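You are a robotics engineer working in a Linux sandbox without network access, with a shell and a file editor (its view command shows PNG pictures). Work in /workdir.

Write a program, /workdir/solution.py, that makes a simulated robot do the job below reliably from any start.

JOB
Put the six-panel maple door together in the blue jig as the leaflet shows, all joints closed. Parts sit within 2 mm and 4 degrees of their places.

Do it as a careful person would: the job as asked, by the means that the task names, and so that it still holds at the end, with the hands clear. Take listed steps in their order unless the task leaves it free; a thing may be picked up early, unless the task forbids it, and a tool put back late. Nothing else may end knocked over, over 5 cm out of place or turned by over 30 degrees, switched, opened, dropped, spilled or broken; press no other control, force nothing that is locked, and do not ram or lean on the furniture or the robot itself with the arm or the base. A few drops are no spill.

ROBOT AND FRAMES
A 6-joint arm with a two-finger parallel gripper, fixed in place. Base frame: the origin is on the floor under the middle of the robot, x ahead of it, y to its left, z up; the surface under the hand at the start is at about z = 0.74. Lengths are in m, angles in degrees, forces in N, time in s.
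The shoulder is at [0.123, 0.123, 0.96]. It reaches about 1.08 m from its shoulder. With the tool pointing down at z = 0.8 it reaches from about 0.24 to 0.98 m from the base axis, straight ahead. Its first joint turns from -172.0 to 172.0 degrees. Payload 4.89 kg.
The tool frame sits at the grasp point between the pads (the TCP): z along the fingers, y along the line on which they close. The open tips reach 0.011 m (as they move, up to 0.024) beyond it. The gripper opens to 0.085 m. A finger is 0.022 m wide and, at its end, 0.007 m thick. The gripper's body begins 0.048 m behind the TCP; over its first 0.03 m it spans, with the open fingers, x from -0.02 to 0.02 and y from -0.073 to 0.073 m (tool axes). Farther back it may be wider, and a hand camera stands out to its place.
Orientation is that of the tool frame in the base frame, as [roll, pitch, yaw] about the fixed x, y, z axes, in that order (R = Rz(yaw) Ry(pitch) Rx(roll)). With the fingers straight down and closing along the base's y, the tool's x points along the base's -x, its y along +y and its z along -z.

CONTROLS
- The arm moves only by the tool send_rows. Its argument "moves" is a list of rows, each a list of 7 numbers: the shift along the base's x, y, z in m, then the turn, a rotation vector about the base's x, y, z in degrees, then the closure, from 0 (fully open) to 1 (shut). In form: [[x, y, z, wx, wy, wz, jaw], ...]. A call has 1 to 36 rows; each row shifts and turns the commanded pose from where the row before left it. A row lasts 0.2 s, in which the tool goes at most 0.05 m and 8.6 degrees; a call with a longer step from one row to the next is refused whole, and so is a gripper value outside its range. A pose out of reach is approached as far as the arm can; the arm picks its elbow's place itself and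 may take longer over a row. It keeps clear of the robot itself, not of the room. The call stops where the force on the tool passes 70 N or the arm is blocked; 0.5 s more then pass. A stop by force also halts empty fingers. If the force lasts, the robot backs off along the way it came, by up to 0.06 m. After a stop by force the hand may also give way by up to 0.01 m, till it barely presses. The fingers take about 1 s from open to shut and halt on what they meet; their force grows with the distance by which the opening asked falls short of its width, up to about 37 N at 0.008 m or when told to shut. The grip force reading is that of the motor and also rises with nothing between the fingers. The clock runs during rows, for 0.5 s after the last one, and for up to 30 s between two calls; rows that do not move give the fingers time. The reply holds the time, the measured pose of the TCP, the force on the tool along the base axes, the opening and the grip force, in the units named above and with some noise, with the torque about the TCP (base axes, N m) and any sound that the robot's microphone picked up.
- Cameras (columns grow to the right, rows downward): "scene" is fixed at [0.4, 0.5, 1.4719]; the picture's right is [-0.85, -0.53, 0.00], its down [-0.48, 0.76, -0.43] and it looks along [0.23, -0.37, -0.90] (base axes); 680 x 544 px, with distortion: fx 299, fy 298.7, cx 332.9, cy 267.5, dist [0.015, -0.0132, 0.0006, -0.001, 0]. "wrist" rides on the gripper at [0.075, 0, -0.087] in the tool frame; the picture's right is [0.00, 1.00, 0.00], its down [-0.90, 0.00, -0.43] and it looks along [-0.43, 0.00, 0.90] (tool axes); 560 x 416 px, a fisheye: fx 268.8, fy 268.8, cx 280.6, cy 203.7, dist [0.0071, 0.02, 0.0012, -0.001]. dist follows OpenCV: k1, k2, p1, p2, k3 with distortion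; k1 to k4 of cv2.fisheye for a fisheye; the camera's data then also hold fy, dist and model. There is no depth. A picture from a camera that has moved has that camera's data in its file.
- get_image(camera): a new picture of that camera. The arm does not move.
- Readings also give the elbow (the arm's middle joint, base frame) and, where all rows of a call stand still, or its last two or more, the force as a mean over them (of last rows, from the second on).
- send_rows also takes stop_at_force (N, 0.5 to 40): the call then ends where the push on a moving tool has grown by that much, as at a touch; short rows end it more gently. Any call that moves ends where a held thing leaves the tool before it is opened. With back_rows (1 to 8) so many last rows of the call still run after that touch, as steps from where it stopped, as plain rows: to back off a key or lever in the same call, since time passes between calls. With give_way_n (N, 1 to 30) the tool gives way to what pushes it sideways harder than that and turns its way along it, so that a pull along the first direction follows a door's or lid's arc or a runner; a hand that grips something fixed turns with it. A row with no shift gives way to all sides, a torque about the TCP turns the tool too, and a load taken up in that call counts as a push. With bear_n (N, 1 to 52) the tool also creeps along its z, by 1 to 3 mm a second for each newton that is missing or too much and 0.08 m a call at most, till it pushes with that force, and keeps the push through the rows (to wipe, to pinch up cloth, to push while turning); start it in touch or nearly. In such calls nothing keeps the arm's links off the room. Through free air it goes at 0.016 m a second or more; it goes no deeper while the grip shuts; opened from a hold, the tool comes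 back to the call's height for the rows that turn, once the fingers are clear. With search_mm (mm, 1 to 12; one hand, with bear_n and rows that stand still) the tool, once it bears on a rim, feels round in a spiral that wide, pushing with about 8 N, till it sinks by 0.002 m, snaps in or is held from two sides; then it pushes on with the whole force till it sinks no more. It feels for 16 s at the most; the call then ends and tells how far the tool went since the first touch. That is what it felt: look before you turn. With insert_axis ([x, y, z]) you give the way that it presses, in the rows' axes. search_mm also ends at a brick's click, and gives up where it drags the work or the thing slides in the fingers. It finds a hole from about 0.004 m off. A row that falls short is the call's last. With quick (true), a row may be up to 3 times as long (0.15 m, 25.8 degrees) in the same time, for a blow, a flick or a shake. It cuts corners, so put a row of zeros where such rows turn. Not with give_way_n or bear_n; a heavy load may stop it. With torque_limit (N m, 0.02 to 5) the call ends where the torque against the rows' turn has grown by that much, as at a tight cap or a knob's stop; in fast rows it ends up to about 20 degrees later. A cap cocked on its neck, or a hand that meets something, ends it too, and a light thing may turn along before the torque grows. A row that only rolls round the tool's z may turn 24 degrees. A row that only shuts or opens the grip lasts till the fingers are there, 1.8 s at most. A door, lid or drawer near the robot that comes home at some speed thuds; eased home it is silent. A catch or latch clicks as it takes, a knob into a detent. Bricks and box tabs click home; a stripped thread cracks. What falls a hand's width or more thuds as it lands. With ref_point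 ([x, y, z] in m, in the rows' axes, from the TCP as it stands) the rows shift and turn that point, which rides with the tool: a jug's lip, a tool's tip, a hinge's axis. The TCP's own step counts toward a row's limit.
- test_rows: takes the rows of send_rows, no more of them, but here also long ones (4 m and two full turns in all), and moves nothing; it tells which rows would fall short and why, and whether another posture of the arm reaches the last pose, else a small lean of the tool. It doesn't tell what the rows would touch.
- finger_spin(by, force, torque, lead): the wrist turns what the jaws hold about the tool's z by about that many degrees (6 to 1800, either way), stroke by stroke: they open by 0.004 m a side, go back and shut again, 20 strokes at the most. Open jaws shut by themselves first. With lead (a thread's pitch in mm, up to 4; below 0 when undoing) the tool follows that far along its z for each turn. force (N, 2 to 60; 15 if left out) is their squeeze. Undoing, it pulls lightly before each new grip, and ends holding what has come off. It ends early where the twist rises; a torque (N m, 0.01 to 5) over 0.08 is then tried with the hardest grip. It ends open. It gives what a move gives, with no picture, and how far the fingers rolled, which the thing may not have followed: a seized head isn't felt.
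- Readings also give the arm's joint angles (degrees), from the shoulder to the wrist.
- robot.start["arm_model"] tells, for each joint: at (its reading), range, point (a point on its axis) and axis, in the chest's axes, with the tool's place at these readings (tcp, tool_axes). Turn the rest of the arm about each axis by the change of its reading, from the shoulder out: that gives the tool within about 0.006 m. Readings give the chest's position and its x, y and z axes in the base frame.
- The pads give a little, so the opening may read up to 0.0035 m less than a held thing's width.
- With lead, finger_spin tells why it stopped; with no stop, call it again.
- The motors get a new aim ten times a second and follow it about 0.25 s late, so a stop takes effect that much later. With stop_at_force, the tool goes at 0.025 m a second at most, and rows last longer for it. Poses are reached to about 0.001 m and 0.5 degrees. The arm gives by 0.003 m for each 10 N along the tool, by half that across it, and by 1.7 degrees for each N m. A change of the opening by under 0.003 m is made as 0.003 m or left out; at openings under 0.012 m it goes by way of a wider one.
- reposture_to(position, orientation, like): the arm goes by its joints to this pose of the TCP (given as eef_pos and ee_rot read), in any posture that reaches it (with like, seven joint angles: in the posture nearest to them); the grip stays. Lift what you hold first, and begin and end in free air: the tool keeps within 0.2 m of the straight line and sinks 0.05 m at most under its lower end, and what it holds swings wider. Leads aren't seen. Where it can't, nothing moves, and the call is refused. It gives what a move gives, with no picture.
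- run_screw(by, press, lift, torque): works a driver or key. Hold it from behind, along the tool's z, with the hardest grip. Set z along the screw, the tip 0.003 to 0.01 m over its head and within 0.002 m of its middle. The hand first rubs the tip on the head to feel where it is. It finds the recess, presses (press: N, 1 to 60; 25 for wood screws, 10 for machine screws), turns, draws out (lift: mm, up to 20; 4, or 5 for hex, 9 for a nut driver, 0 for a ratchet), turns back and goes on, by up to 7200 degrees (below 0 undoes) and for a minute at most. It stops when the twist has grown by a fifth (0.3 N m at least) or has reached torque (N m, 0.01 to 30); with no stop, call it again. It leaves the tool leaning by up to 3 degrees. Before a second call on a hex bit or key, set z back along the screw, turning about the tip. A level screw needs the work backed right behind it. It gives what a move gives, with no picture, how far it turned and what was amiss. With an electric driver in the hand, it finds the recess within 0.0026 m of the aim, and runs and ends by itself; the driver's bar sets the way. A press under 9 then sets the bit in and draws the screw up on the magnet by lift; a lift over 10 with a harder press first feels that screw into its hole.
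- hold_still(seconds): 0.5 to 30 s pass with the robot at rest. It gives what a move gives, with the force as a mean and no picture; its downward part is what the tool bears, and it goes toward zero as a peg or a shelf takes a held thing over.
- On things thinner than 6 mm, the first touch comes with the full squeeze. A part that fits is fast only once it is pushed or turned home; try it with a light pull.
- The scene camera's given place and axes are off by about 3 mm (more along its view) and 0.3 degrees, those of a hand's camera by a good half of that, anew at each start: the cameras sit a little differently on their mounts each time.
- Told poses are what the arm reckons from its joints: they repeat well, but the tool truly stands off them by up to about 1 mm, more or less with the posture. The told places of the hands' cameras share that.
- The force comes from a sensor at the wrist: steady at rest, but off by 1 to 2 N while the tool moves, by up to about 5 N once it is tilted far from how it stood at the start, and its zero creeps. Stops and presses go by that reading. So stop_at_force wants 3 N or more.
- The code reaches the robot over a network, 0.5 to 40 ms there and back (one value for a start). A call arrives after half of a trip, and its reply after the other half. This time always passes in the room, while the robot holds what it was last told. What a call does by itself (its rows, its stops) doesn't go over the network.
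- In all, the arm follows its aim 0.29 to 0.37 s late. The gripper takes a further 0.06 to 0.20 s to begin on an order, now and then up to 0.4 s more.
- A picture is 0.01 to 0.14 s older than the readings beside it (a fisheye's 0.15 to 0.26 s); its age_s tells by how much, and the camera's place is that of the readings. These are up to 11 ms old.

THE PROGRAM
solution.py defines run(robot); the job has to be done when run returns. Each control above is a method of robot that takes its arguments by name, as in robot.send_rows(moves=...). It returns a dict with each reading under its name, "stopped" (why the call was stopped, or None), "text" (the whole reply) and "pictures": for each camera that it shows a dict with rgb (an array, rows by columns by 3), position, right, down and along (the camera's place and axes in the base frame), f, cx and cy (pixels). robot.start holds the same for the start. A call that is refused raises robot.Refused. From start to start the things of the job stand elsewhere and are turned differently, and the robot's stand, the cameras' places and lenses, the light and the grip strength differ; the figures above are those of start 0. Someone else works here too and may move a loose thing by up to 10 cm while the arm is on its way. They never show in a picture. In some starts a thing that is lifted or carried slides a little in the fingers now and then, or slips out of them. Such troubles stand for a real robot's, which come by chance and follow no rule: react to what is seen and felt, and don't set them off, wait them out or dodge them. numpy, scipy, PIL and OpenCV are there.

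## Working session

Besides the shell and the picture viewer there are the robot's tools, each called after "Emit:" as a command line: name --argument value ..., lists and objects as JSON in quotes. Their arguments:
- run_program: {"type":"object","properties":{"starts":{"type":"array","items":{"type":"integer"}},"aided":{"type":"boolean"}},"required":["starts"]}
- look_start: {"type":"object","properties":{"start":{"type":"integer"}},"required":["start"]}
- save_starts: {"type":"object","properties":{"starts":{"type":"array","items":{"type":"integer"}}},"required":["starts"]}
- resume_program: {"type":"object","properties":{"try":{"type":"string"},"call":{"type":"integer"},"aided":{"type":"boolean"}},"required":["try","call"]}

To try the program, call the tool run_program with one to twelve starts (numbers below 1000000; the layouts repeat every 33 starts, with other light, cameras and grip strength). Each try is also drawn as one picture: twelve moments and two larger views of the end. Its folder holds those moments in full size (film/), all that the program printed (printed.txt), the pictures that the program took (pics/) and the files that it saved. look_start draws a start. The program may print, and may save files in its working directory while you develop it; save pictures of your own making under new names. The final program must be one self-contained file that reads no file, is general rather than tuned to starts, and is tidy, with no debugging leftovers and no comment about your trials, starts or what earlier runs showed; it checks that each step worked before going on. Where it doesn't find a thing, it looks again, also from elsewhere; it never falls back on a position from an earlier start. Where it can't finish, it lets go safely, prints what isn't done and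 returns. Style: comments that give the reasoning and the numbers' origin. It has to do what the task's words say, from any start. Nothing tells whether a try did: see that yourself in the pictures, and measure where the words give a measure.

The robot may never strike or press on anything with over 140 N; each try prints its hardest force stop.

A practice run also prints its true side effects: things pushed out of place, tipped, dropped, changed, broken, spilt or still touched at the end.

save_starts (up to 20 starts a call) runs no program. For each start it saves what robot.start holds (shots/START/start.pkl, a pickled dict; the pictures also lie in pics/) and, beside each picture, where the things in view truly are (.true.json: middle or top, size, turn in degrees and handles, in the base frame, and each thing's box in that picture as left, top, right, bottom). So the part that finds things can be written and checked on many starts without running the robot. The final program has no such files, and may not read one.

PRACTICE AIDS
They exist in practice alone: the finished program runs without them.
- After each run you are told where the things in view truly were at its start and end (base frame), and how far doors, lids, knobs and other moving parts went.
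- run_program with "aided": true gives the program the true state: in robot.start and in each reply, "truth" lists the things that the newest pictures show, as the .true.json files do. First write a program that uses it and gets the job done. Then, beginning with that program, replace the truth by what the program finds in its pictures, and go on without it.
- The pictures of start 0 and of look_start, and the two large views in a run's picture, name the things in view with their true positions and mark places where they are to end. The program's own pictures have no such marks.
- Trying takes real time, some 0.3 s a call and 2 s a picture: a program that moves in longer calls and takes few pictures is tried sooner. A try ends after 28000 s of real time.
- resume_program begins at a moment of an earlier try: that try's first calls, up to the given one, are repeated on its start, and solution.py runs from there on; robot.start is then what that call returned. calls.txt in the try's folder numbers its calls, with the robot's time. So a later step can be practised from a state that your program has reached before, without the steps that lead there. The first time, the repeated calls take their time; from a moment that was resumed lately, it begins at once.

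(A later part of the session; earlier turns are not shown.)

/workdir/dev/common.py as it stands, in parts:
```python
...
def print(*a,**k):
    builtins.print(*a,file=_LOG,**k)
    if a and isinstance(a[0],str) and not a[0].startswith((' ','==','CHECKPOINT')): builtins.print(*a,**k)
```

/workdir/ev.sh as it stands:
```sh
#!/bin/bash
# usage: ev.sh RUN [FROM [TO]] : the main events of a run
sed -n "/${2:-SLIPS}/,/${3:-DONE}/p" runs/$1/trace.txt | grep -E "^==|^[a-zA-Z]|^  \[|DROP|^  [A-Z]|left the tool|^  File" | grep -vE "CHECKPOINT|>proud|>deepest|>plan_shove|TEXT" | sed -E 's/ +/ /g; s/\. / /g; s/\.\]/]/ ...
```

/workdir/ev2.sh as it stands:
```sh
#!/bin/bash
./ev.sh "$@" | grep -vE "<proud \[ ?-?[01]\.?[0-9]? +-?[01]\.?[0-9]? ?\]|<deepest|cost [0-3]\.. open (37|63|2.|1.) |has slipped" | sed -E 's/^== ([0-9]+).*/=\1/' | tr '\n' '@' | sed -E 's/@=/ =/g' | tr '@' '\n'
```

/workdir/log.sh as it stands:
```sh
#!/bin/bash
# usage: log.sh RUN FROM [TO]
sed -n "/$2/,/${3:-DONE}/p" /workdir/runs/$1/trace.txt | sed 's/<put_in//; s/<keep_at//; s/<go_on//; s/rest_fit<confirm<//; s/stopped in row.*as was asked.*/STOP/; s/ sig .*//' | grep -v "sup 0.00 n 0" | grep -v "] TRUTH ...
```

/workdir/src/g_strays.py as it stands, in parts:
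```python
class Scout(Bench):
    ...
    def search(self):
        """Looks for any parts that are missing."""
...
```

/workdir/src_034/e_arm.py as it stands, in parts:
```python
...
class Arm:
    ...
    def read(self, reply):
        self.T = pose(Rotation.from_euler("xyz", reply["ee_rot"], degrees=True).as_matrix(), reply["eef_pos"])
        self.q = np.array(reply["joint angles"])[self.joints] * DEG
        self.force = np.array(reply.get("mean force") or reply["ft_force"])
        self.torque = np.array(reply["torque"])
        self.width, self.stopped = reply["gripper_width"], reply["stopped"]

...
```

```bash
cd /workdir && cp -r src src_035 && for s in 198 199 200; do echo "#### $s"; ./ev2.sh 035_start$s "== 5" | cut -c1-170 | head -70; done
```

```text
#### 198
=5
 [199] >forget panel [-367 7 110] up [-0 -0.01 1 ]
 [200] >search_door [-367 7 110]
 [211] LOCATE ['panel'] 5 views at [-365 1 51] -> panel [-364 7 50] up [-0 -0 1] level err [-0.3 -0.2 0.2] tilt 0 19s
 [220] >forget panel [-364 7 109] up [-0 0 1]
 [221] >search_door [-364 7 109]
 [232] LOCATE ['panel'] 5 views at [-362 1 51] -> panel [-364 7 50] up [0 0 1] level err [-0.2 0.1 0.2] tilt 0 20s =6 =7
 [316] DROP panel at [0.7311, 0.2938, 1.0791]
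 [317] >forget panel [145 9 298] up [0 0 1]
 [318] >search_door [145 9 298]
 [326] LOCATE ['panel'] 3 views at [144 0 194] -> panel [79 19 70] up [1 0 -0] err [-0.2 -0.2 -0.7] tilt 90 15s
 [336] LOCATE ['panel'] 4 views at [98 -56 38] -> panel [79 19 70] up [1 -0.01 0 ] err [0 -0.1 -0 ] tilt 90 17s
 [336] >move_over panel [79 19 70] up [1 -0.01 0 ]
 [336] <move_over False 1s
 [336] >shove panel [79 19 70] up [1 -0.01 0 ]
 [336] <plan_shove ('[13 28 143] up [0.82 0 -0.57]', array([100., 66., 0]), False) 30s
 [345] >forget panel [79 19 70] up [1 -0.01 0 ]
 [345] >search_door [79 19 70]
 [355] LOCATE ['panel'] 3 views at [79 0 80] -> panel [79 19 69] up [1 0 -0] err [-0.1 -0.1 -1 ] tilt 90 13s
 [363] LOCATE ['panel'] 3 views at [122 -62 37] -> panel [79 19 71] up [-1 -0 -0] err [0 -0.3 0.1] tilt 90 10s
 [363] >move_over panel [79 19 71] up [-1 -0 -0]
 [363] <move_over False 1s
 [363] >shove panel [79 19 71] up [-1 -0 -0]
 [363] <plan_shove ('[113 22 143] up [-0.82 0 -0.57]', array([-7., 120., -0]), False) 14s
 [370] >forget panel [79 19 71] up [-1 -0 -0]
 [370] >search_door [79 19 71]
 [378] LOCATE ['panel'] 3 views at [79 -0 80] -> panel [75 87 8] up [-0.11 0.99 -0.01] err [-0.7 -0.1 -1.4] tilt 90 10s
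 [388] LOCATE ['panel'] 4 views at [76 108 51] -> panel [75 87 9] up [0.12 0.99 0.01] err [-0.4 0 -0.5] tilt 90 15s
 [388] >pick panel [75 87 9] up [0.12 0.99 0.01] cost 7.5 open 85 tool z [-0 -0.12 -0.99] y [1 0.05 -0.01] =8
 [438] DROP muntin at [0.7375, 0.0053, 1.0263]
 [439] >forget muntin [-145 2 270] up [-0 0 1]
 [440] >search_door [-145 2 270]
 [451] LOCATE ['muntin'] 4 views at [-145 0 180] -> None 18s
 [463] LOCATE ['muntin'] 5 views at [-197 171 50] -> muntin [-176 178 9] up [-0 -1 -0] level err [-0.5 -0.4 1 ] tilt 90 18s
 [463] >pick muntin [-176 178 9] up [-0 -1 -0] cost 6.4 open 48 tool z [0.32 0.11 -0.94] y [0.32 -0.95 0 ] =9 =10 =11
 [603] DROP panel at [0.7395, 0.0047, 1.077]
 [604] >forget panel [-145 0 296] up [0 0 1]
 [605] >search_door [-145 0 296]
 [617] LOCATE ['panel'] 4 views at [-145 0 193] -> None 20s
 [625] LOCATE ['panel'] 4 views at [32 50 45] -> panel [48 31 53] up [-0 -0.01 1 ] err [-1 0.1 -0.4] tilt 180 16s
 [625] >move_over panel [48 31 53] up [-0 -0.01 1 ]
 [625] >pick panel [48 31 53] up [-0 -0.01 1 ] cost 10.0 open 61 tool z [-0.17 -0.51 -0.84] y [-0.08 0.86 -0.51]
 [634] >forget panel [47 60 104] up [-0.01 -0.5 0.86]
 [635] >search_door [47 60 104]
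 [643] LOCATE ['panel'] 3 views at [47 0 97] -> None 12s
 [653] LOCATE ['panel'] 5 views at [81 143 49] -> panel [88 123 3] up [0 1 0] level err [-0.1 -0 0.4] tilt 90 18s
 [653] >pick panel [88 123 3] up [0 1 0] cost 7.8 open 85 tool z [0 -0 -1] y [-0.31 0.95 -0 ] =12
 [705] DROP panel at [0.7388, 0.149, 1.0772]
 [706] >forget panel [-0 1 296] up [0 -0 1]
 [707] >search_door [-0 1 296]
 [715] LOCATE ['panel'] 3 views at [-0 0 192] -> panel [36 15 52] up [-0.01 -0 1 ] err [-0 0.3 -1.5] tilt 0 14s
 [746] >forget panel [-71 61 309] up [-0 0 1]
 [747] >search_door [-71 61 309]
 [758] LOCATE ['panel'] 4 views at [-71 0 200] -> None 21s
 [770] LOCATE ['panel'] 5 views at [-183 98 44] -> panel [-201 75 9] up [0.01 0.99 0.16] err [-0.7 -0.2 -0.4] tilt 81 20s
 [797] >move_over panel [-201 75 9] up [0 0.99 0.16]
 [797] <move_over False 0s
 [797] >shove panel [-201 75 9] up [0 0.99 0.16]
 [797] <plan_shove ('[-201 74 38] up [-0.34 0 -0.94]', array([59., 54., -0]), True) 0s
 [803] >forget panel [-201 75 9] up [0 0.99 0.16]
 [803] >search_door [-201 75 9]
 [815] LOCATE ['panel'] 5 views at [-163 121 52] -> panel [-156 116 3] up [0 1 -0] level err [-0.5 -0.2 0.4] tilt 90 18s
 [849] >pick panel [-156 117 3] up [0 1 -0] cost 7.8 open 85 tool z [0 -0 -1] y [-0.01 1 -0 ] =13
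 [886] >search_door [-201 75 9]
no panel is to be seen
 [921] >search_door [-201 75 9]
no panel is to be seen
 [954] >search_door [-201 75 9]
 [994] >forget panel [314 -108 50] up [0 0 1]
a panel is not where it was
#### 199
=5
 [209] DROP panel at [0.7816, 0.0037, 1.0791]
 [210] >forget panel [-145 8 298] up [0 -0 1]
 [211] >search_door [-145 8 298]
 [219] LOCATE ['panel'] 3 views at [-144 0 193] -> panel [-69 23 71] up [1 -0.01 -0.01] err [0.2 0.3 0.1] tilt 90 16s
 [225] LOCATE ['panel'] 3 views at [2 -51 36] -> panel [-69 22 70] up [-1 0.01 -0 ] err [0.7 0.1 -0.3] tilt 90 11s
 [225] >move_over panel [-69 22 70] up [-1 0.01 -0 ]
 [225] <move_over False 1s
 [225] >shove panel [-69 22 70] up [-1 0.01 -0 ]
 [225] <plan_shove ('[-136 32 143] up [0.82 0 -0.57]', array([100., 67., -0]), False) 18s
 [234] >forget panel [-69 22 70] up [-1 0.01 -0 ]
 [234] >search_door [-69 22 70]
 [242] LOCATE ['panel'] 3 views at [-70 0 80] -> panel [-70 22 70] up [1 0 -0] err [0.3 -0.1 -0.1] tilt 90 13s
 [249] LOCATE ['panel'] 3 views at [-24 -61 36] -> panel [-70 22 70] up [-1 -0.01 -0 ] err [0.5 0 -0.1] tilt 90 13s
 [249] >move_over panel [-70 22 70] up [-1 -0.01 -0 ]
 [249] <move_over False 1s
 [249] >shove panel [-70 22 70] up [-1 -0.01 -0 ]
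 [249] <plan_shove ('[-135 31 143] up [0.82 0 -0.57]', array([100., 66., -0]), False) 16s
 [256] >forget panel [-70 22 70] up [-1 -0.01 -0 ]
 [256] >search_door [-70 22 70]
 [264] LOCATE ['panel'] 3 views at [-70 0 80] -> panel [-70 23 71] up [-1 -0 -0] err [-0 -0.1 0.8] tilt 90 12s
 [270] LOCATE ['panel'] 3 views at [-24 -61 36] -> panel [-70 22 70] up [-1 -0.01 -0 ] err [1.1 -0.1 -0.1] tilt 90 13s
 [270] >move_over panel [-70 22 70] up [-1 -0.01 -0 ]
 [270] <move_over False 1s
 [270] >shove panel [-70 22 70] up [-1 -0.01 -0 ]
 [270] <plan_shove ('[-139 36 111] up [0.82 0 -0.57]', array([100., 66., -0]), False) 18s
 [277] >forget panel [-70 22 70] up [-1 -0.01 -0 ]
 [277] >search_door [-70 22 70]
 [288] LOCATE ['panel'] 3 views at [-70 -0 80] -> panel [-70 22 71] up [1 0 0] err [0.4 -0.1 0 ] tilt 90 11s
 [295] LOCATE ['panel'] 3 views at [-24 -59 36] -> panel [-70 22 70] up [1 -0 0] err [0.8 -0.2 -0.3] tilt 90 12s
 [295] >move_over panel [-70 22 70] up [1 -0 0]
 [295] <move_over False 1s
 [295] >shove panel [-70 22 70] up [1 -0 0]
 [295] <plan_shove ('[-141 38 46] up [0.82 0 -0.57]', array([100., 67., -0]), False) 26s
 [302] >forget panel [-70 22 70] up [1 -0 0]
 [302] >search_door [-70 22 70]
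 [312] LOCATE ['panel'] 3 views at [-69 -0 80] -> panel [-69 22 71] up [-1 0 0] err [0.4 0.1 0 ] tilt 90 13s
 [319] LOCATE ['panel'] 3 views at [-24 -61 36] -> panel [-70 22 70] up [-1 0.01 0 ] err [0.9 -0.1 -0 ] tilt 90 13s
 [319] >move_over panel [-70 22 70] up [-1 0.01 0 ]
 [319] <move_over False 1s
 [319] >shove panel [-70 22 70] up [-1 0.01 0 ]
 [319] <plan_shove ('[-140 38 132] up [0.82 0 -0.57]', array([67., 44., -0]), False) 35s
 [326] >forget panel [-70 22 70] up [-1 0.01 0 ]
 [326] >search_door [-70 22 70]
 [336] LOCATE ['panel'] 3 views at [-70 0 80] -> panel [-70 23 71] up [1 -0 -0] err [0.1 -0.2 0.1] tilt 90 11s
 [342] LOCATE ['panel'] 3 views at [-24 -60 36] -> panel [-70 22 70] up [1 0.01 -0 ] err [1 -0.1 -0.2] tilt 90 12s
 [342] >move_over panel [-70 22 70] up [1 0.01 -0 ]
 [342] <move_over False 1s
 [342] >shove panel [-70 22 70] up [1 0.01 -0 ]
 [342] <plan_shove ('[-136 32 78] up [-0.82 0 -0.57]', array([67., 44., -0]), False) 39s
 [349] >forget panel [-70 22 70] up [1 0.01 -0 ]
 [349] >search_door [-70 22 70]
 [358] LOCATE ['panel'] 3 views at [-69 -0 80] -> panel [-55 25 70] up [1 0.01 0 ] err [-0.2 -0.5 -0.1] tilt 90 13s
 [364] LOCATE ['panel'] 3 views at [-13 -59 36] -> panel [-55 24 70] up [-1 0.01 0 ] err [0.5 -0.4 -0.6] tilt 90 13s
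 [364] >move_over panel [-55 24 70] up [-1 0.01 0 ]
 [364] <move_over False 1s
 [364] >shove panel [-55 24 70] up [-1 0.01 0 ]
 [364] <plan_shove ('[-34 40 152] up [-0.82 0 -0.57]', array([-1., 50., -0]), True) 15s
 [370] >forget panel [-55 24 70] up [-1 0.01 0 ]
 [370] >search_door [-55 24 70]
 [381] LOCATE ['panel'] 5 views at [-45 103 53] -> panel [-43 94 9] up [0.1 0.99 0.02] err [-0.3 -1 -0.9] tilt 91 20s
 [381] >pick panel [-43 94 9] up [0.1 0.99 0.02] cost 7.5 open 85 tool z [-0 -0.1 -0.99] y [0.99 0.12 -0.02] =6 =7 =8
 [499] DROP muntin at [0.782, 0.0043, 1.0253]
 [500] >forget muntin [-146 8 271] up [-0 0.01 1 ]
 [501] >search_door [-146 8 271]
 [510] LOCATE ['muntin'] 3 views at [-145 0 181] -> None 17s
 [521] LOCATE ['stile', 'muntin'] 5 views at [-148 150 52] -> muntin [-148 142 10] up [0 1 -0] level err [0.6 -0.8 1 ] tilt 90 34s
 [533] LOCATE ['stile'] 5 views at [-180 244 42] -> stile [-11 249 22] up [0 0 -1] level err [0.2 -1.2 1 ] tilt 180 38s
 [533] >pick muntin [-148 143 10] up [0 1 -0] cost 4.8 open 48 tool z [-0 -0 -1] y [-0.12 -0.99 0 ] =9 =10 =11 =12
 [743] DROP panel at [0.7896, 0.1478, 1.0784]
#### 200
=5
 [229] DROP panel at [0.7904, 0.1035, 1.0763]
 [230] >forget panel [-145 0 296] up [0 -0 1]
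 [231] >search_door [-145 0 296]
 [241] LOCATE ['panel'] 3 views at [-144 0 192] -> None 16s
 [248] LOCATE ['panel'] 3 views at [43 -60 29] -> panel [24 23 53] up [0 -0 1] err [0.6 -0.1 -1 ] tilt 180 13s
 [248] >move_over panel [24 23 53] up [0 -0 1]
 [257] >set_down [25 125 34] up [0 0.64 0.77]
 [265] >forget panel [25 125 34] up [0 0.64 0.77]
 [265] <move_over True 3s
 [265] >search_door [25 125 34]
 [279] LOCATE ['panel'] 5 views at [25 143 52] -> panel [24 133 3] up [-0 -1 -0] level err [0.5 -0.9 0 ] tilt 90 20s
 [279] >pick panel [24 133 3] up [-0 -1 -0] cost 7.5 open 85 tool z [-0 0 -1] y [0.08 -1 -0 ] =6 =7 =8
 [398] DROP muntin at [0.7824, 0.1042, 1.0262]
 [399] >forget muntin [-144 8 271] up [0 0 1]
 [400] >search_door [-144 8 271]
 [407] LOCATE ['muntin'] 3 views at [-144 -0 181] -> None 15s
 [418] LOCATE ['stile', 'muntin'] 5 views at [-178 154 52] -> muntin [-170 181 10] up [0 -1 0] level err [1 -0.5 0.7] tilt 90 29s
 [429] LOCATE ['stile'] 5 views at [-164 255 42] -> stile [-23 267 10] up [-0 1 0] level err [-0.3 -1.9 0.7] tilt 90 35s
 [429] >pick muntin [-170 181 10] up [0 -1 0] cost 4.8 open 48 tool z [-0 0 -1] y [0.91 -0.42 -0 ] =9 =10 =11 =12
 [647] DROP panel at [0.7821, 0.2479, 1.0785]
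 [648] >forget panel [-0 8 298] up [-0 -0 1]
 [649] >search_door [-0 8 298]
 [657] LOCATE ['panel'] 3 views at [-1 -0 193] -> panel [-19 62 12] up [0.02 0.97 0.22] err [0.5 -1.6 -0.3] tilt 101 16s
 [666] LOCATE ['panel'] 4 views at [-16 83 52] -> panel [-18 61 11] up [0 0.98 0.19] err [1.4 -1.1 -1.2] tilt 101 17s
 [666] >move_over panel [-18 61 11] up [0 0.98 0.19]
 [666] <move_over False 0s
 [666] >shove panel [-18 61 11] up [0 0.98 0.19]
 [666] <plan_shove ('[-18 59 40] up [-0.34 0 -0.94]', array([5., 80., 0]), True) 0s
 [672] >forget panel [-18 61 11] up [0 0.98 0.19]
 [672] >search_door [-18 61 11]
 [684] LOCATE ['panel'] 5 views at [-18 76 55] -> panel [-17 66 10] up [0 -0.98 -0.2 ] err [0.4 -0.4 -1 ] tilt 101 20s
 [684] >move_over panel [-17 66 10] up [0 -0.98 -0.2 ]
 [684] <move_over False 0s
 [684] >shove panel [-17 66 10] up [0 -0.98 -0.2 ]
 [684] <plan_shove ('[-18 64 39] up [-0.34 0 -0.94]', array([22., 77., 0]), True) 0s
 [690] >forget panel [-17 66 10] up [0 -0.98 -0.2 ]
 [690] >search_door [-17 66 10]
 [702] LOCATE ['panel'] 5 views at [-15 84 54] -> panel [-15 75 9] up [-0 0.99 0.17] err [-0 -1 -0.6] tilt 100 18s
 [702] >move_over panel [-15 75 9] up [-0 0.99 0.17]
 [702] <move_over False 0s
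 [702] >shove panel [-15 75 9] up [-0 0.99 0.17]
 [702] <plan_shove ('[-15 96 33] up [0 0 -1]', array([40., 69., -0]), True) 1s
 [708] >forget panel [-15 75 9] up [-0 0.99 0.17]
 [708] >search_door [-15 75 9]
 [722] LOCATE ['panel'] 5 views at [-12 89 52] -> panel [-12 80 9] up [-0 0.99 0.16] err [0.7 -0.6 -0.4] tilt 99 18s
 [722] >move_over panel [-12 80 9] up [-0 0.99 0.16]
 [722] <move_over False 0s
 [722] >shove panel [-12 80 9] up [-0 0.99 0.16]
 [722] <plan_shove ('[-12 80 35] up [0 0 -1]', array([57., 56., -0]), True) 2s
 [728] >forget panel [-12 80 9] up [-0 0.99 0.16]
 [728] >search_door [-12 80 9]
 [740] LOCATE ['panel'] 5 views at [21 123 53] -> panel [27 119 3] up [-0 1 0] level err [0.7 -1.3 0 ] tilt 90 20s
 [740] >pick panel [27 119 3] up [-0 1 0] cost 7.8 open 85 tool z [-0 0 -1] y [0.01 -1 -0 ] =13
 [792] DROP panel at [0.7909, 0.3888, 1.0786]
 [793] >forget panel [145 -0 296] up [0.01 0 1 ]
 [794] >search_door [145 -0 296]
 [802] LOCATE ['panel'] 3 views at [145 -0 193] -> panel [74 13 71] up [-1 -0.02 0 ] err [0.7 -0.6 0.1] tilt 90 14s
no panel is to be seen
 [830] >search_door [145 -0 296]
 [837] LOCATE ['panel'] 3 views at [145 -0 192] -> panel [74 12 71] up [-1 0.02 -0 ] err [1 -1 -0.2] tilt 90 16s
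no panel is to be seen
 [863] >search_door [145 -0 296]
 [870] LOCATE ['panel'] 3 views at [145 -0 193] -> panel [74 12 70] up [1 -0.02 -0 ] err [1.2 -0.8 -0.4] tilt 90 16s
no panel is to be seen
 [895] >search_door [145 -0 296]
 [902] LOCATE ['panel'] 3 views at [146 -0 193] -> panel [74 12 70] up [-1 0.02 -0.01] err [1 -0.7 -0.5] tilt 90 15s
no panel is to be seen
 [931] >search_door [145 -0 296]
 [941] LOCATE ['panel'] 3 views at [145 0 192] -> panel [74 12 71] up [-1 -0.02 0 ] err [1.3 -0.9 -0.2] tilt 90 14s
```

```bash
cd /workdir && for s in 201 202 209 212; do echo "#### $s"; ./ev2.sh 035_start$s "== 11" | cut -c1-150 | grep -v ">search_door\|>move_over\|>shove" | tail -32; done; tail -22 runs/035_start209/trace.txt | cut -c1-160
```

```text
#### 201
 [877] <move_over False 0s
 [877] <plan_shove None 10s
 [877] >forget panel [139 -70 9] up [-0.01 0.99 -0.17]
the hand can't get at a panel
 [887] LOCATE ['panel'] 4 views at [139 -69 47] -> panel [139 -70 9] up [-0.01 0.99 -0.17] err [0.4 0.1 -0.4] tilt 80 12s
 [887] <move_over False 0s
 [887] <plan_shove None 10s
 [887] <move_over False 0s
 [887] <plan_shove None 9s
 [887] >forget panel [139 -70 9] up [-0.01 0.99 -0.17]
the hand can't get at a panel
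 [896] LOCATE ['panel'] 4 views at [138 -68 48] -> panel [139 -70 9] up [-0.01 0.98 -0.18] err [0.5 0.1 -0.3] tilt 80 12s
 [896] <move_over False 0s
 [896] <plan_shove None 10s
 [896] <move_over False 0s
 [896] <plan_shove None 10s
 [896] >forget panel [139 -70 9] up [-0.01 0.98 -0.18]
the hand can't get at a panel
 [904] LOCATE ['panel'] 4 views at [138 -68 48] -> panel [139 -70 9] up [0.01 0.98 0.17] err [0.4 0.1 -0.2] tilt 80 12s
 [904] <move_over False 0s
 [904] <plan_shove None 10s
 [904] <move_over False 0s
 [904] <plan_shove None 9s
 [904] >forget panel [139 -70 9] up [0.01 0.98 0.17]
Traceback (most recent call last):
 File "solution.py", line 2365, in guarded
 File "solution.py", line 2372, in f
 File "solution.py", line 2360, in go_on
 File "solution.py", line 2130, in keep_at
 File "solution.py", line 2115, in put_in
 File "solution.py", line 2100, in prepare
FAILED Trouble("the hand can't get at a panel") at call 904
#### 202
the hand can't get at a panel
 [732] LOCATE ['panel'] 5 views at [153 -50 55] -> panel [151 -71 25] up [-0.02 0.98 0.22] 20s
 [762] LOCATE ['panel'] 5 views at [-212 148 33] -> None 17s
 [765] <move_over False 0s
 [765] <plan_shove None 0s
 [765] <move_over False 0s
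 [765] <plan_shove None 0s
 [765] >forget panel [152 -72 26] up [-0.03 0.98 0.21]
the hand can't get at a panel
 [777] LOCATE ['panel'] 5 views at [152 -50 55] -> panel [151 -71 25] up [-0.01 0.98 0.22] 18s
 [804] LOCATE ['panel'] 5 views at [-216 149 33] -> None 16s
 [806] <move_over False 0s
 [806] <plan_shove None 0s
 [806] <move_over False 0s
 [806] <plan_shove None 0s
 [806] >forget panel [152 -72 25] up [-0.02 0.98 0.22]
the hand can't get at a panel
 [819] LOCATE ['panel'] 5 views at [152 -50 54] -> panel [152 -71 25] up [0.02 -0.98 0.22] 20s
 [849] LOCATE ['panel'] 5 views at [-214 147 34] -> None 17s
 [852] <move_over False 0s
 [852] <plan_shove None 0s
 [852] <move_over False 0s
 [852] <plan_shove None 0s
 [852] >forget panel [152 -72 26] up [0.02 -0.98 0.21]
Traceback (most recent call last):
 File "solution.py", line 2365, in guarded
 File "solution.py", line 2372, in f
 File "solution.py", line 2360, in go_on
 File "solution.py", line 2130, in keep_at
 File "solution.py", line 2115, in put_in
 File "solution.py", line 2100, in prepare
FAILED Trouble("the hand can't get at a panel") at call 852
#### 209
no panel is to be seen
 [912] LOCATE ['panel'] 3 views at [145 -0 193] -> panel [136 -71 102] up [0.01 0.96 -0.27] err [70.4 -7.8 13.5] tilt 0 16s
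 [912] <move_over False 0s
 [912] <plan_shove ('[137 -71 128] up [0 0 -1]', array([-49., -8., 0]), True) 0s
 [919] >forget panel [136 -71 102] up [0.01 0.96 -0.27]
 [928] LOCATE ['panel'] 3 views at [136 -0 96] -> panel [132 -65 82] up [0.22 0.96 -0.17] err [65.1 -12.4 -6.6] tilt 0 13s
 [928] <move_over False 0s
 [928] <plan_shove None 0s
 [928] <move_over False 0s
 [928] <plan_shove None 0s
 [928] >forget panel [132 -65 82] up [0.22 0.96 -0.17]
the hand can't get at a panel
 [936] LOCATE ['panel'] 3 views at [131 0 86] -> panel [128 -68 84] up [0.28 0.94 -0.16] err [67.4 -16.1 -4 ] tilt 0 11s
 [936] <move_over False 0s
 [936] <plan_shove ('[128 -98 105] up [0.34 0 -0.94]', array([-49., -8., 0]), True) 1s
 [943] >forget panel [128 -68 84] up [0.28 0.94 -0.16]
 [951] LOCATE ['panel'] 3 views at [128 0 87] -> panel [131 -70 83] up [0.31 0.91 0.07] err [69.9 -13.4 -5.1] tilt 0 11s
 [951] <move_over False 0s
 [951] <plan_shove ('[151 -97 104] up [0.34 0 -0.94]', array([-80., -9., 0]), True) 3s
 [957] >forget panel [131 -70 83] up [0.31 0.91 0.07]
Traceback (most recent call last):
 File "solution.py", line 2365, in guarded
 File "solution.py", line 2372, in f
 File "solution.py", line 2360, in go_on
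 File "solution.py", line 2130, in keep_at
 File "solution.py", line 2113, in put_in
 File "solution.py", line 1338, in search
 File "solution.py", line 2338, in wrap
 File "solution.py", line 1313, in search_door
 File "solution.py", line 2330, in locate
IndexError: list index out of range
FAILED IndexError('list index out of range') at call 958
#### 212
 [796] >pick panel [-263 -167 3] up [0 1 -0] cost 9.0 open 85 tool z [0 0 -1] y [-0.29 -0.96 -0 ]
 [805] >forget panel [-264 -167 3] up [0 1 -0]
a panel could not be gripped
 [813] LOCATE ['panel'] 4 views at [-264 -147 49] -> panel [-263 -167 3] up [-0 1 0] level err [-0 -1.2 0.2] tilt 90 16s
 [813] <plan_shove ('[-244 -166 28] up [0.82 0 -0.57]', array([50., -1., 0]), True) 4s
 [819] >forget panel [-263 -167 3] up [-0 1 0]
 [832] LOCATE ['panel'] 5 views at [-251 -127 34] -> panel [-217 -170 3] up [0 -1 0] level err [0.7 -0.6 0.2] tilt 90 19s
 [832] <move_over False 0s
 [832] <plan_shove ('[-203 -188 28] up [0.82 0 -0.57]', array([-50., -1., -0]), True) 8s
 [838] >forget panel [-217 -170 3] up [0 -1 0]
 [850] LOCATE ['panel'] 4 views at [-257 -149 49] -> panel [-264 -169 3] up [0 -1 0] level err [0.4 -1.1 0.2] tilt 90 15s
 [850] >pick panel [-264 -169 3] up [0 -1 0] cost 8.4 open 85 tool z [0 0 -1] y [-0.26 -0.96 -0 ]
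 [859] >forget panel [-265 -169 3] up [0 -1 0]
a panel could not be gripped
 [870] LOCATE ['panel'] 4 views at [-265 -150 49] -> panel [-264 -169 3] up [0 -1 0] level err [0.4 -1.2 0.2] tilt 90 16s
 [870] >pick panel [-264 -169 3] up [0 -1 0] cost 8.4 open 85 tool z [0 0 -1] y [-0.26 -0.96 -0 ]
 [879] >forget panel [-265 -169 3] up [0 -1 0]
a panel could not be gripped
 [888] LOCATE ['panel'] 4 views at [-265 -150 49] -> panel [-264 -169 3] up [-0 1 0] level err [0.3 -1.1 0.2] tilt 90 16s
 [888] >pick panel [-264 -169 3] up [-0 1 0] cost 8.4 open 85 tool z [0 0 -1] y [-0.26 -0.96 -0 ]
 [897] >forget panel [-264 -169 3] up [-0 1 0]
Traceback (most recent call last):
 File "solution.py", line 2365, in guarded
 File "solution.py", line 2372, in f
 File "solution.py", line 2360, in go_on
 File "solution.py", line 2130, in keep_at
 File "solution.py", line 2117, in put_in
 File "solution.py", line 2437, in pick10
 File "solution.py", line 2413, in pick8
 File "solution.py", line 2338, in wrap
 File "solution.py", line 1748, in pick
FAILED Trouble('a panel could not be gripped') at call 897
    ~~~~~^^^
  File "solution.py", line 2360, in go_on
    c.keep_at(c.put_in,slot)
    ~~~~~~~~~^^^^^^^^^^^^^^^
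  File "solution.py", line 2130, in keep_at
    return task(*args)
  File "solution.py", line 2113, in put_in
    self.search()
    ~~~~~~~~~~~^^
  File "solution.py", line 1338, in search
    self.search_door()
    ~~~~~~~~~~~~~~~~^^
  File "solution.py", line 2338, in wrap
    t0=time.process_time(); print(f'  [{NCALL[0]}] >{name}',text(self,*a,**k)); r=f(self,*a,**k)
                                                                                  ~^^^^^^^^^^^^^
  File "solution.py", line 1313, in search_door
    part = self.locate(views, points, guesses)
  File "solution.py", line 2330, in locate
    while len(ims)<6: ims.append(0*ims[0])
                                   ~~~^^^
IndexError: list index out of range
FAILED IndexError('list index out of range') at call 958
```

```bash
cd /workdir && ls runs/035_start209/ | grep locate | tail -8; ls runs/035_start202/ | grep locate | tail -12;  ./log.sh 035_start209 "\[951\] LOCATE" | head -40 | cut -c1-170; ./log.sh 035_start212 "\[888\] >pick" | head -24| cut -c1-170
```

```text
z866_locate.png
z875_locate.png
z888_locate.png
z896_locate.png
z912_locate.png
z928_locate.png
z936_locate.png
z951_locate.png
z435_locate.png
z457_locate.png
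z615_locate.png
z653_locate.png
z682_locate.png
z696_locate.png
z732_locate.png
z762_locate.png
z777_locate.png
z804_locate.png
z819_locate.png
z849_locate.png
  [951] LOCATE ['panel'] 3 views at [128.   0.  87.] -> panel [131. -70.  83.] up [0.31 0.91 0.07]  err [ 69.9 -13.4  -5.1] tilt 0 11s
  [951] >move_over panel [131. -70.  83.] up [0.31 0.91 0.07]
  [951] <move_over False 0s
  [951] >shove panel [131. -70.  83.] up [0.31 0.91 0.07]
  [951] >plan_shove 0
  [951] <plan_shove ('[151. -97. 104.] up [ 0.34  0.   -0.94]', array([-80.,  -9.,   0.]), True) 3s
   [952] shove<prepare err [ 0.1 -0.5  0.1] F [-2.3 -0.9 -0.2] Tq [ 0.11 -0.23  0.05] w 0.0  
   [954] shove<prepare err [-0.1 -0.4 -0.2] F [ 0.5 -2.1  0.4] Tq [0.24 0.09 0.12] w 0.0  
   [955] shove<prepare err [ 0.1 -0.4  0.3] F [ 0.8 -1.6  0.7] Tq [0.2  0.14 0.07] w 0.0  
   [956] shove<prepare err [  1.5   0.2 -32. ] F [-0.1 -1.4  0.6] Tq [0.17 0.02 0.07] w 0.0  
   [957] withdraw<shove<prepare err [-0.1  0.3 -0.3] F [-0.4 -2.1  0.1] Tq [ 0.27 -0.05  0.09] w 0.0  
  [957] >forget panel [131. -70.  83.] up [0.31 0.91 0.07]
  [957] >search_door [131. -70.  83.]
   [958] withdraw<search_door<search<pu err [-0.5  0.5  0.2] F [-0.3 -1.9  0.1] Tq [ 0.23 -0.02  0.07] w 0.0  
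CHECKPOINT l958 call 958 clock 2252.3
Traceback (most recent call last):
  File "solution.py", line 2365, in guarded
    try: f()
         ~^^
  File "solution.py", line 2372, in f
    go_on(c)
    ~~~~~^^^
  File "solution.py", line 2360, in go_on
    c.keep_at(c.put_in,slot)
    ~~~~~~~~~^^^^^^^^^^^^^^^
  File "solution.py", line 2130, in keep_at
    return task(*args)
  File "solution.py", line 2113, in put_in
    self.search()
    ~~~~~~~~~~~^^
  File "solution.py", line 1338, in search
    self.search_door()
    ~~~~~~~~~~~~~~~~^^
  File "solution.py", line 2338, in wrap
    t0=time.process_time(); print(f'  [{NCALL[0]}] >{name}',text(self,*a,**k)); r=f(self,*a,**k)
                                                                                  ~^^^^^^^^^^^^^
  File "solution.py", line 1313, in search_door
    part = self.locate(views, points, guesses)
  File "solution.py", line 2330, in locate
    while len(ims)<6: ims.append(0*ims[0])
Traceback (most recent call last):
  File "solution.py", line 2365, in guarded
    try: f()
         ~^^
  File "solution.py", line 2372, in f
    go_on(c)
    ~~~~~^^^
  File "solution.py", line 2360, in go_on
    c.keep_at(c.put_in,slot)
    ~~~~~~~~~^^^^^^^^^^^^^^^
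  File "solution.py", line 2130, in keep_at
    return task(*args)
  File "solution.py", line 2117, in put_in
```

View /workdir/runs/035_start209/z912_locate.png

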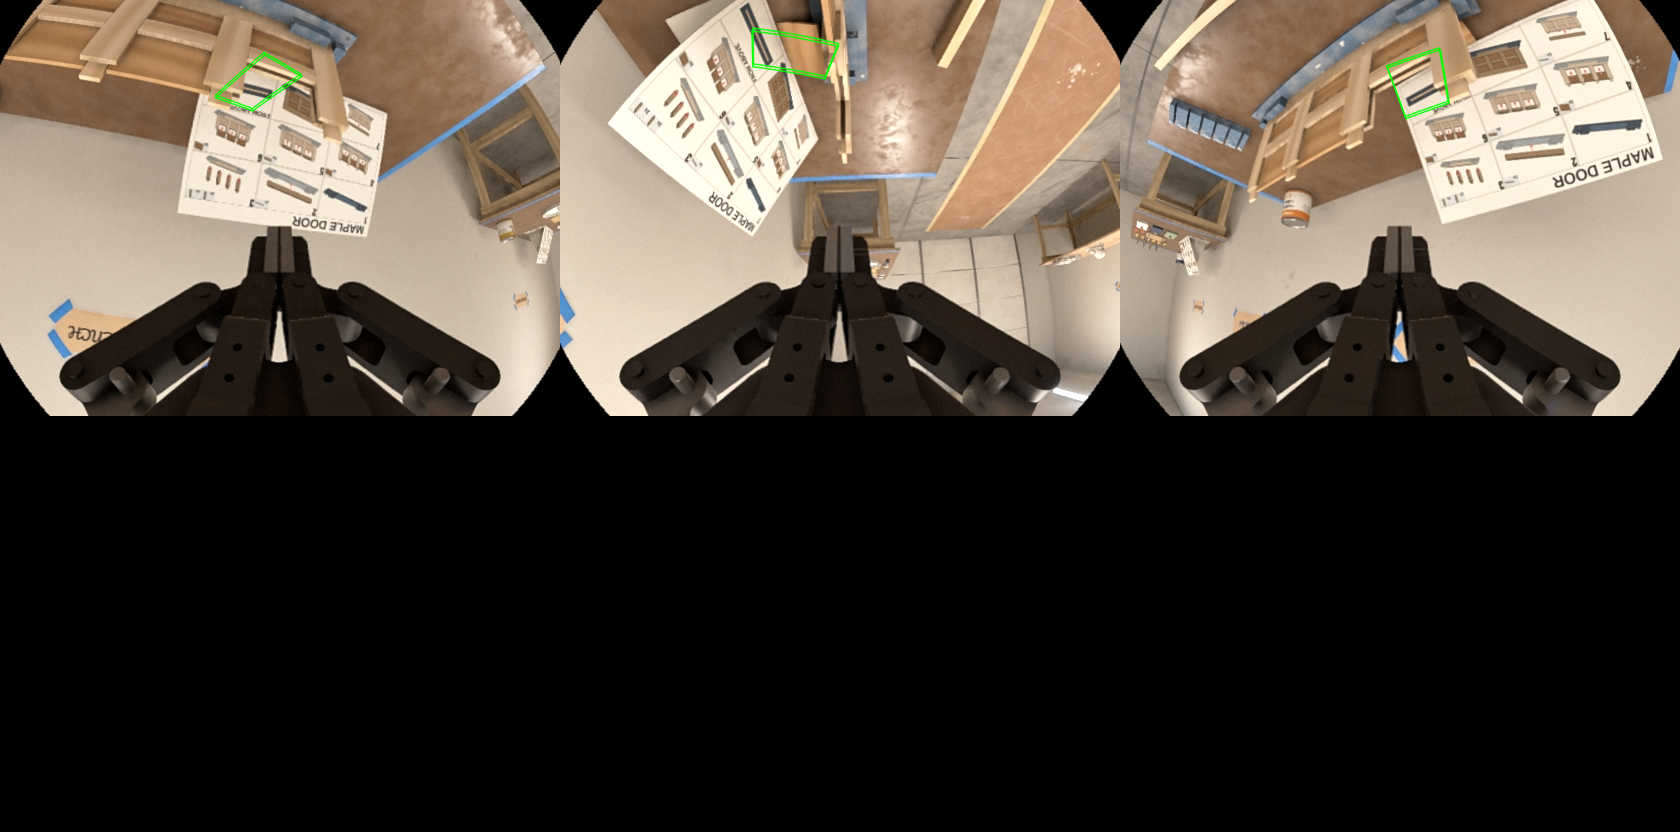

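View /workdir/runs/035_start202/z819_locate.png

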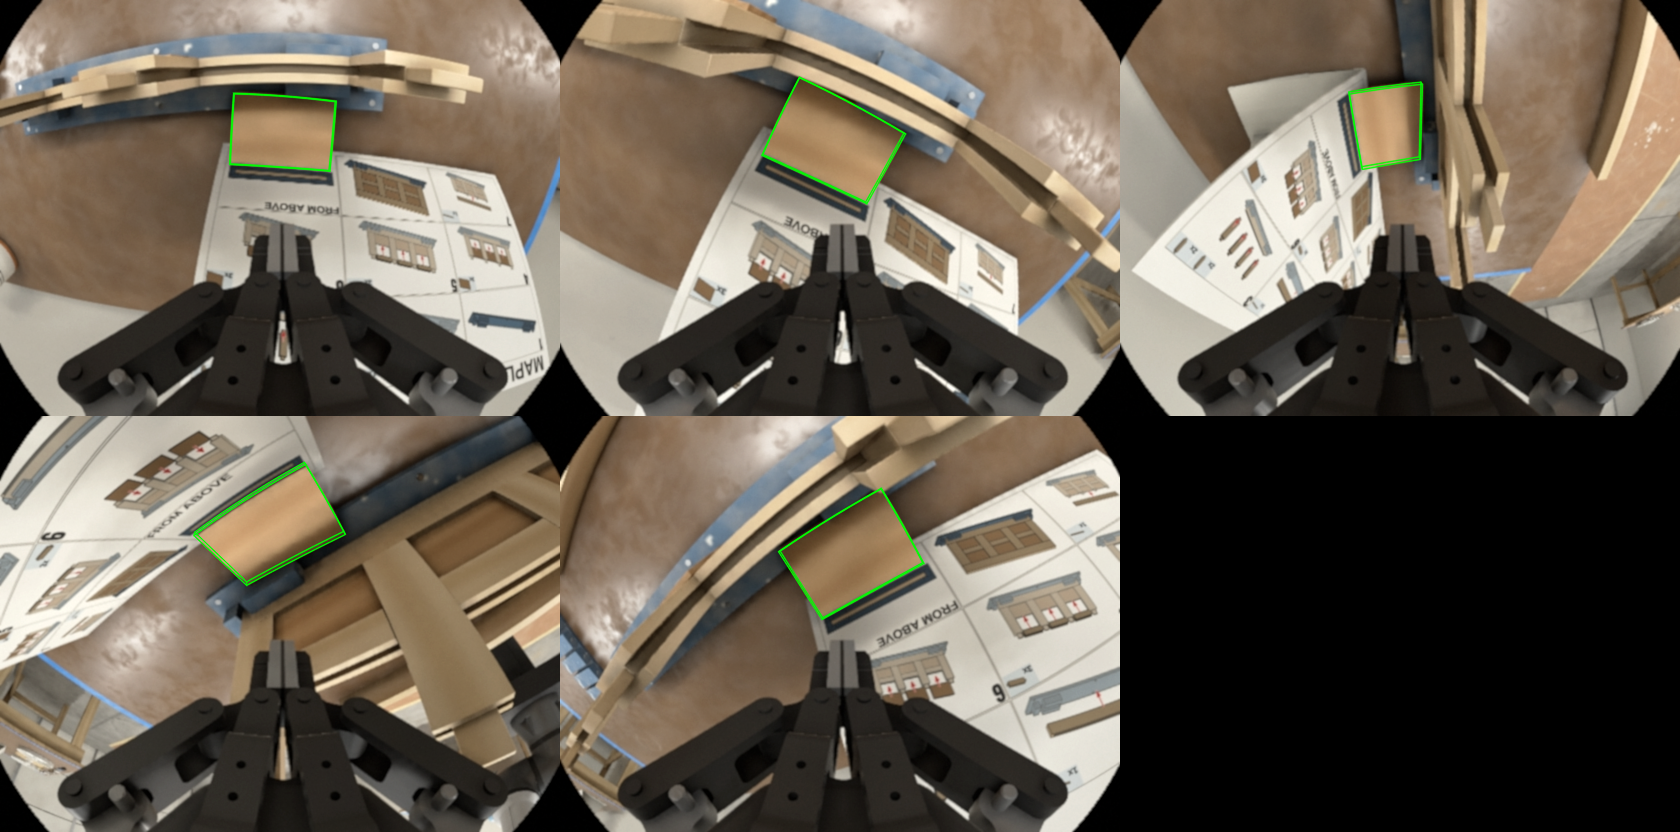

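```bash
cd /workdir && cat > /tmp/slips.py <<'EOF'
import glob,re
n=0;runs=0
for f in sorted(glob.glob('/workdir/runs/0[23]*/trace.txt')):
    L=open(f).read().split('\n'); runs+=1
    for i,l in enumerate(L):
        if l.startswith('the part has slipped'):
            prev='\n'.join(L[max(0,i-3):i])
            if 'DROP' in prev: continue
            fg=next((x for x in L[i:i+8] if '>forget' in x),'')
            lo=next((x for x in L[i:] if 'LOCATE' in x and '-> None' not in x),'')
            st=next((x for x in L[i::-1] if x.startswith('== ')),'')
            m=re.search(r'forget (.*?) \[(.*?)\]',fg); m2=re.search(r'-> (\w+) \[(.*?)\] up \[(.*?)\] (\w*)',lo)
            if m: print(f.split('/')[3],st[3:5],m.group(1),re.sub(r'\s+',' ',m.group(2)),'->',m2 and (re.sub(r'\s+',' ',m2.group(2)),m2.group(4))); n+=1
print(n,runs)
EOF
python3 /tmp/slips.py | tr -d "().'" | cut -c1-90
```

```text
025_start66 4  end rail 375 192 107 -> 397 218 9, level
025_start66 7  panel -365 87 109 -> -365 87 49, 
025_start66 14 stile  10 48 283 -> None
025_start67 4  end rail 291 66 182 -> 312 47 9, level
025_start67 4  end rail 313 48 69 -> 316 51 9, level
025_start70 8  muntin -303 -182 75 -> -313 -195 10, level
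025_start70 9  muntin -30 128 329 -> -45 126 15, level
025_start72 4  end rail 412 216 70 -> 413 208 9, level
025_start72 8  muntin -166 165 69 -> -174 166 10, level
025_start72 9  muntin  -0 32 281 ->  1 27 26, 
025_start72 13 panel 142 26 357 -> 135 67 11, 
025_start78 4  end rail 255 66 180 -> 288 65 15, 
028_start100 8  muntin -149 97 167 -> -170 97 10, level
028_start109 1  end rail 457 -26 69 -> 489 -28 9, level
028_start109 14 stile -37 187 82 -> -41 151 9, level
028_start109 14 stile 138 254 228 -> 211 164 9, level
028_start111 5  panel -44 34 350 -> -20 121 3, level
028_start111 6  panel -364 74 109 -> -364 73 49, 
028_start113 10 muntin -587 63 75 -> -581 62 15, level
033_start132 1  end rail 352 -31 89 -> 396 -44 10, level
033_start132 4  end rail 409 232 69 -> 410 233 10, level
033_start132 9  muntin -415 -11 260 -> -469 -17 15, level
033_start133 5  panel -389 18 110 -> -389 19 50, level
033_start133 11 panel -366 137 110 -> -367 135 50, level
033_start133 13 panel -48 100 260 -> -186 137 42, level
033_start134 9  muntin  1 31 282 ->  7 32 26, 
033_start136 8  muntin -259 -122 196 -> -289 -164 15, level
033_start138 0  stile  -0 0 107 ->  -1 -96 9, level
033_start138 8  muntin -199 -47 289 -> -201 -67 8, 
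033_start138 10 muntin  -54 -104 200 -> -111 -138 15, level
033_start138 10 muntin -111 -138 176 -> -111 -139 15, level
033_start139 6  panel -413 -9 110 -> -412 -9 50, level
033_start139 9  muntin  0 31 281 ->  1 22 26, 
033_start139 14 stile -17 252 83 -> -17 252 22, level
033_start143 13 panel 271 230 265 -> None
033_start144 1  end rail 438 -75 69 -> 438 -82 10, level
033_start144 3  middle rail 414 126 66 -> 414 126 10, level
033_start144 13 panel 129 31 351 -> -109 134 3, level
033_start146 1  muntin  -48 -112 75 ->  -50 -116 15, level
033_start146 1  end rail 303 -53 107 -> 379 -81 10, level
034_start170 0  stile  -0 0 119 ->  2 81 9, level
034_start170 6  panel -353 65 109 -> -352 66 50, level
034_start170 9  muntin -540 -39 75 -> -532 -41 15, level
034_start170 9  muntin  -3 44 291 -> -25 89 15, 
034_start170 13 panel -363 225 110 -> -357 225 50, level
034_start172 0  stile -15 143 82 -> -15 143 23, level
034_start172 12 panel  0 26 357 -> -26 17 52, 
034_start181 0  stile  5 120 83 ->  5 120 23, level
034_start181 8  muntin -199 125 75 -> -203 131 15, level
034_start181 10 muntin 111 113 326 -> 106 121 15, level
035_start198 5  panel -367 7 110 -> -364 7 50, level
035_start198 5  panel -364 7 109 -> -364 7 50, level
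035_start198 11 panel  47 60 104 ->  88 123 3, level
035_start198 12 panel -71 61 309 -> -201 75 9, 
035_start210 0  stile  -2 119 82 ->  -1 118 22, level
035_start210 2  middle rail 359 29 83 -> 388 26 9, level
035_start210 7  panel  98 34 333 -> -167 85 8, 
035_start210 10 muntin -497 -46 177 -> -479 1 10, level
035_start210 13 panel  63 122 180 -> 22 75 10, 
035_start212 3  middle rail 248 75 130 -> 283 67 8, 
60 106
```

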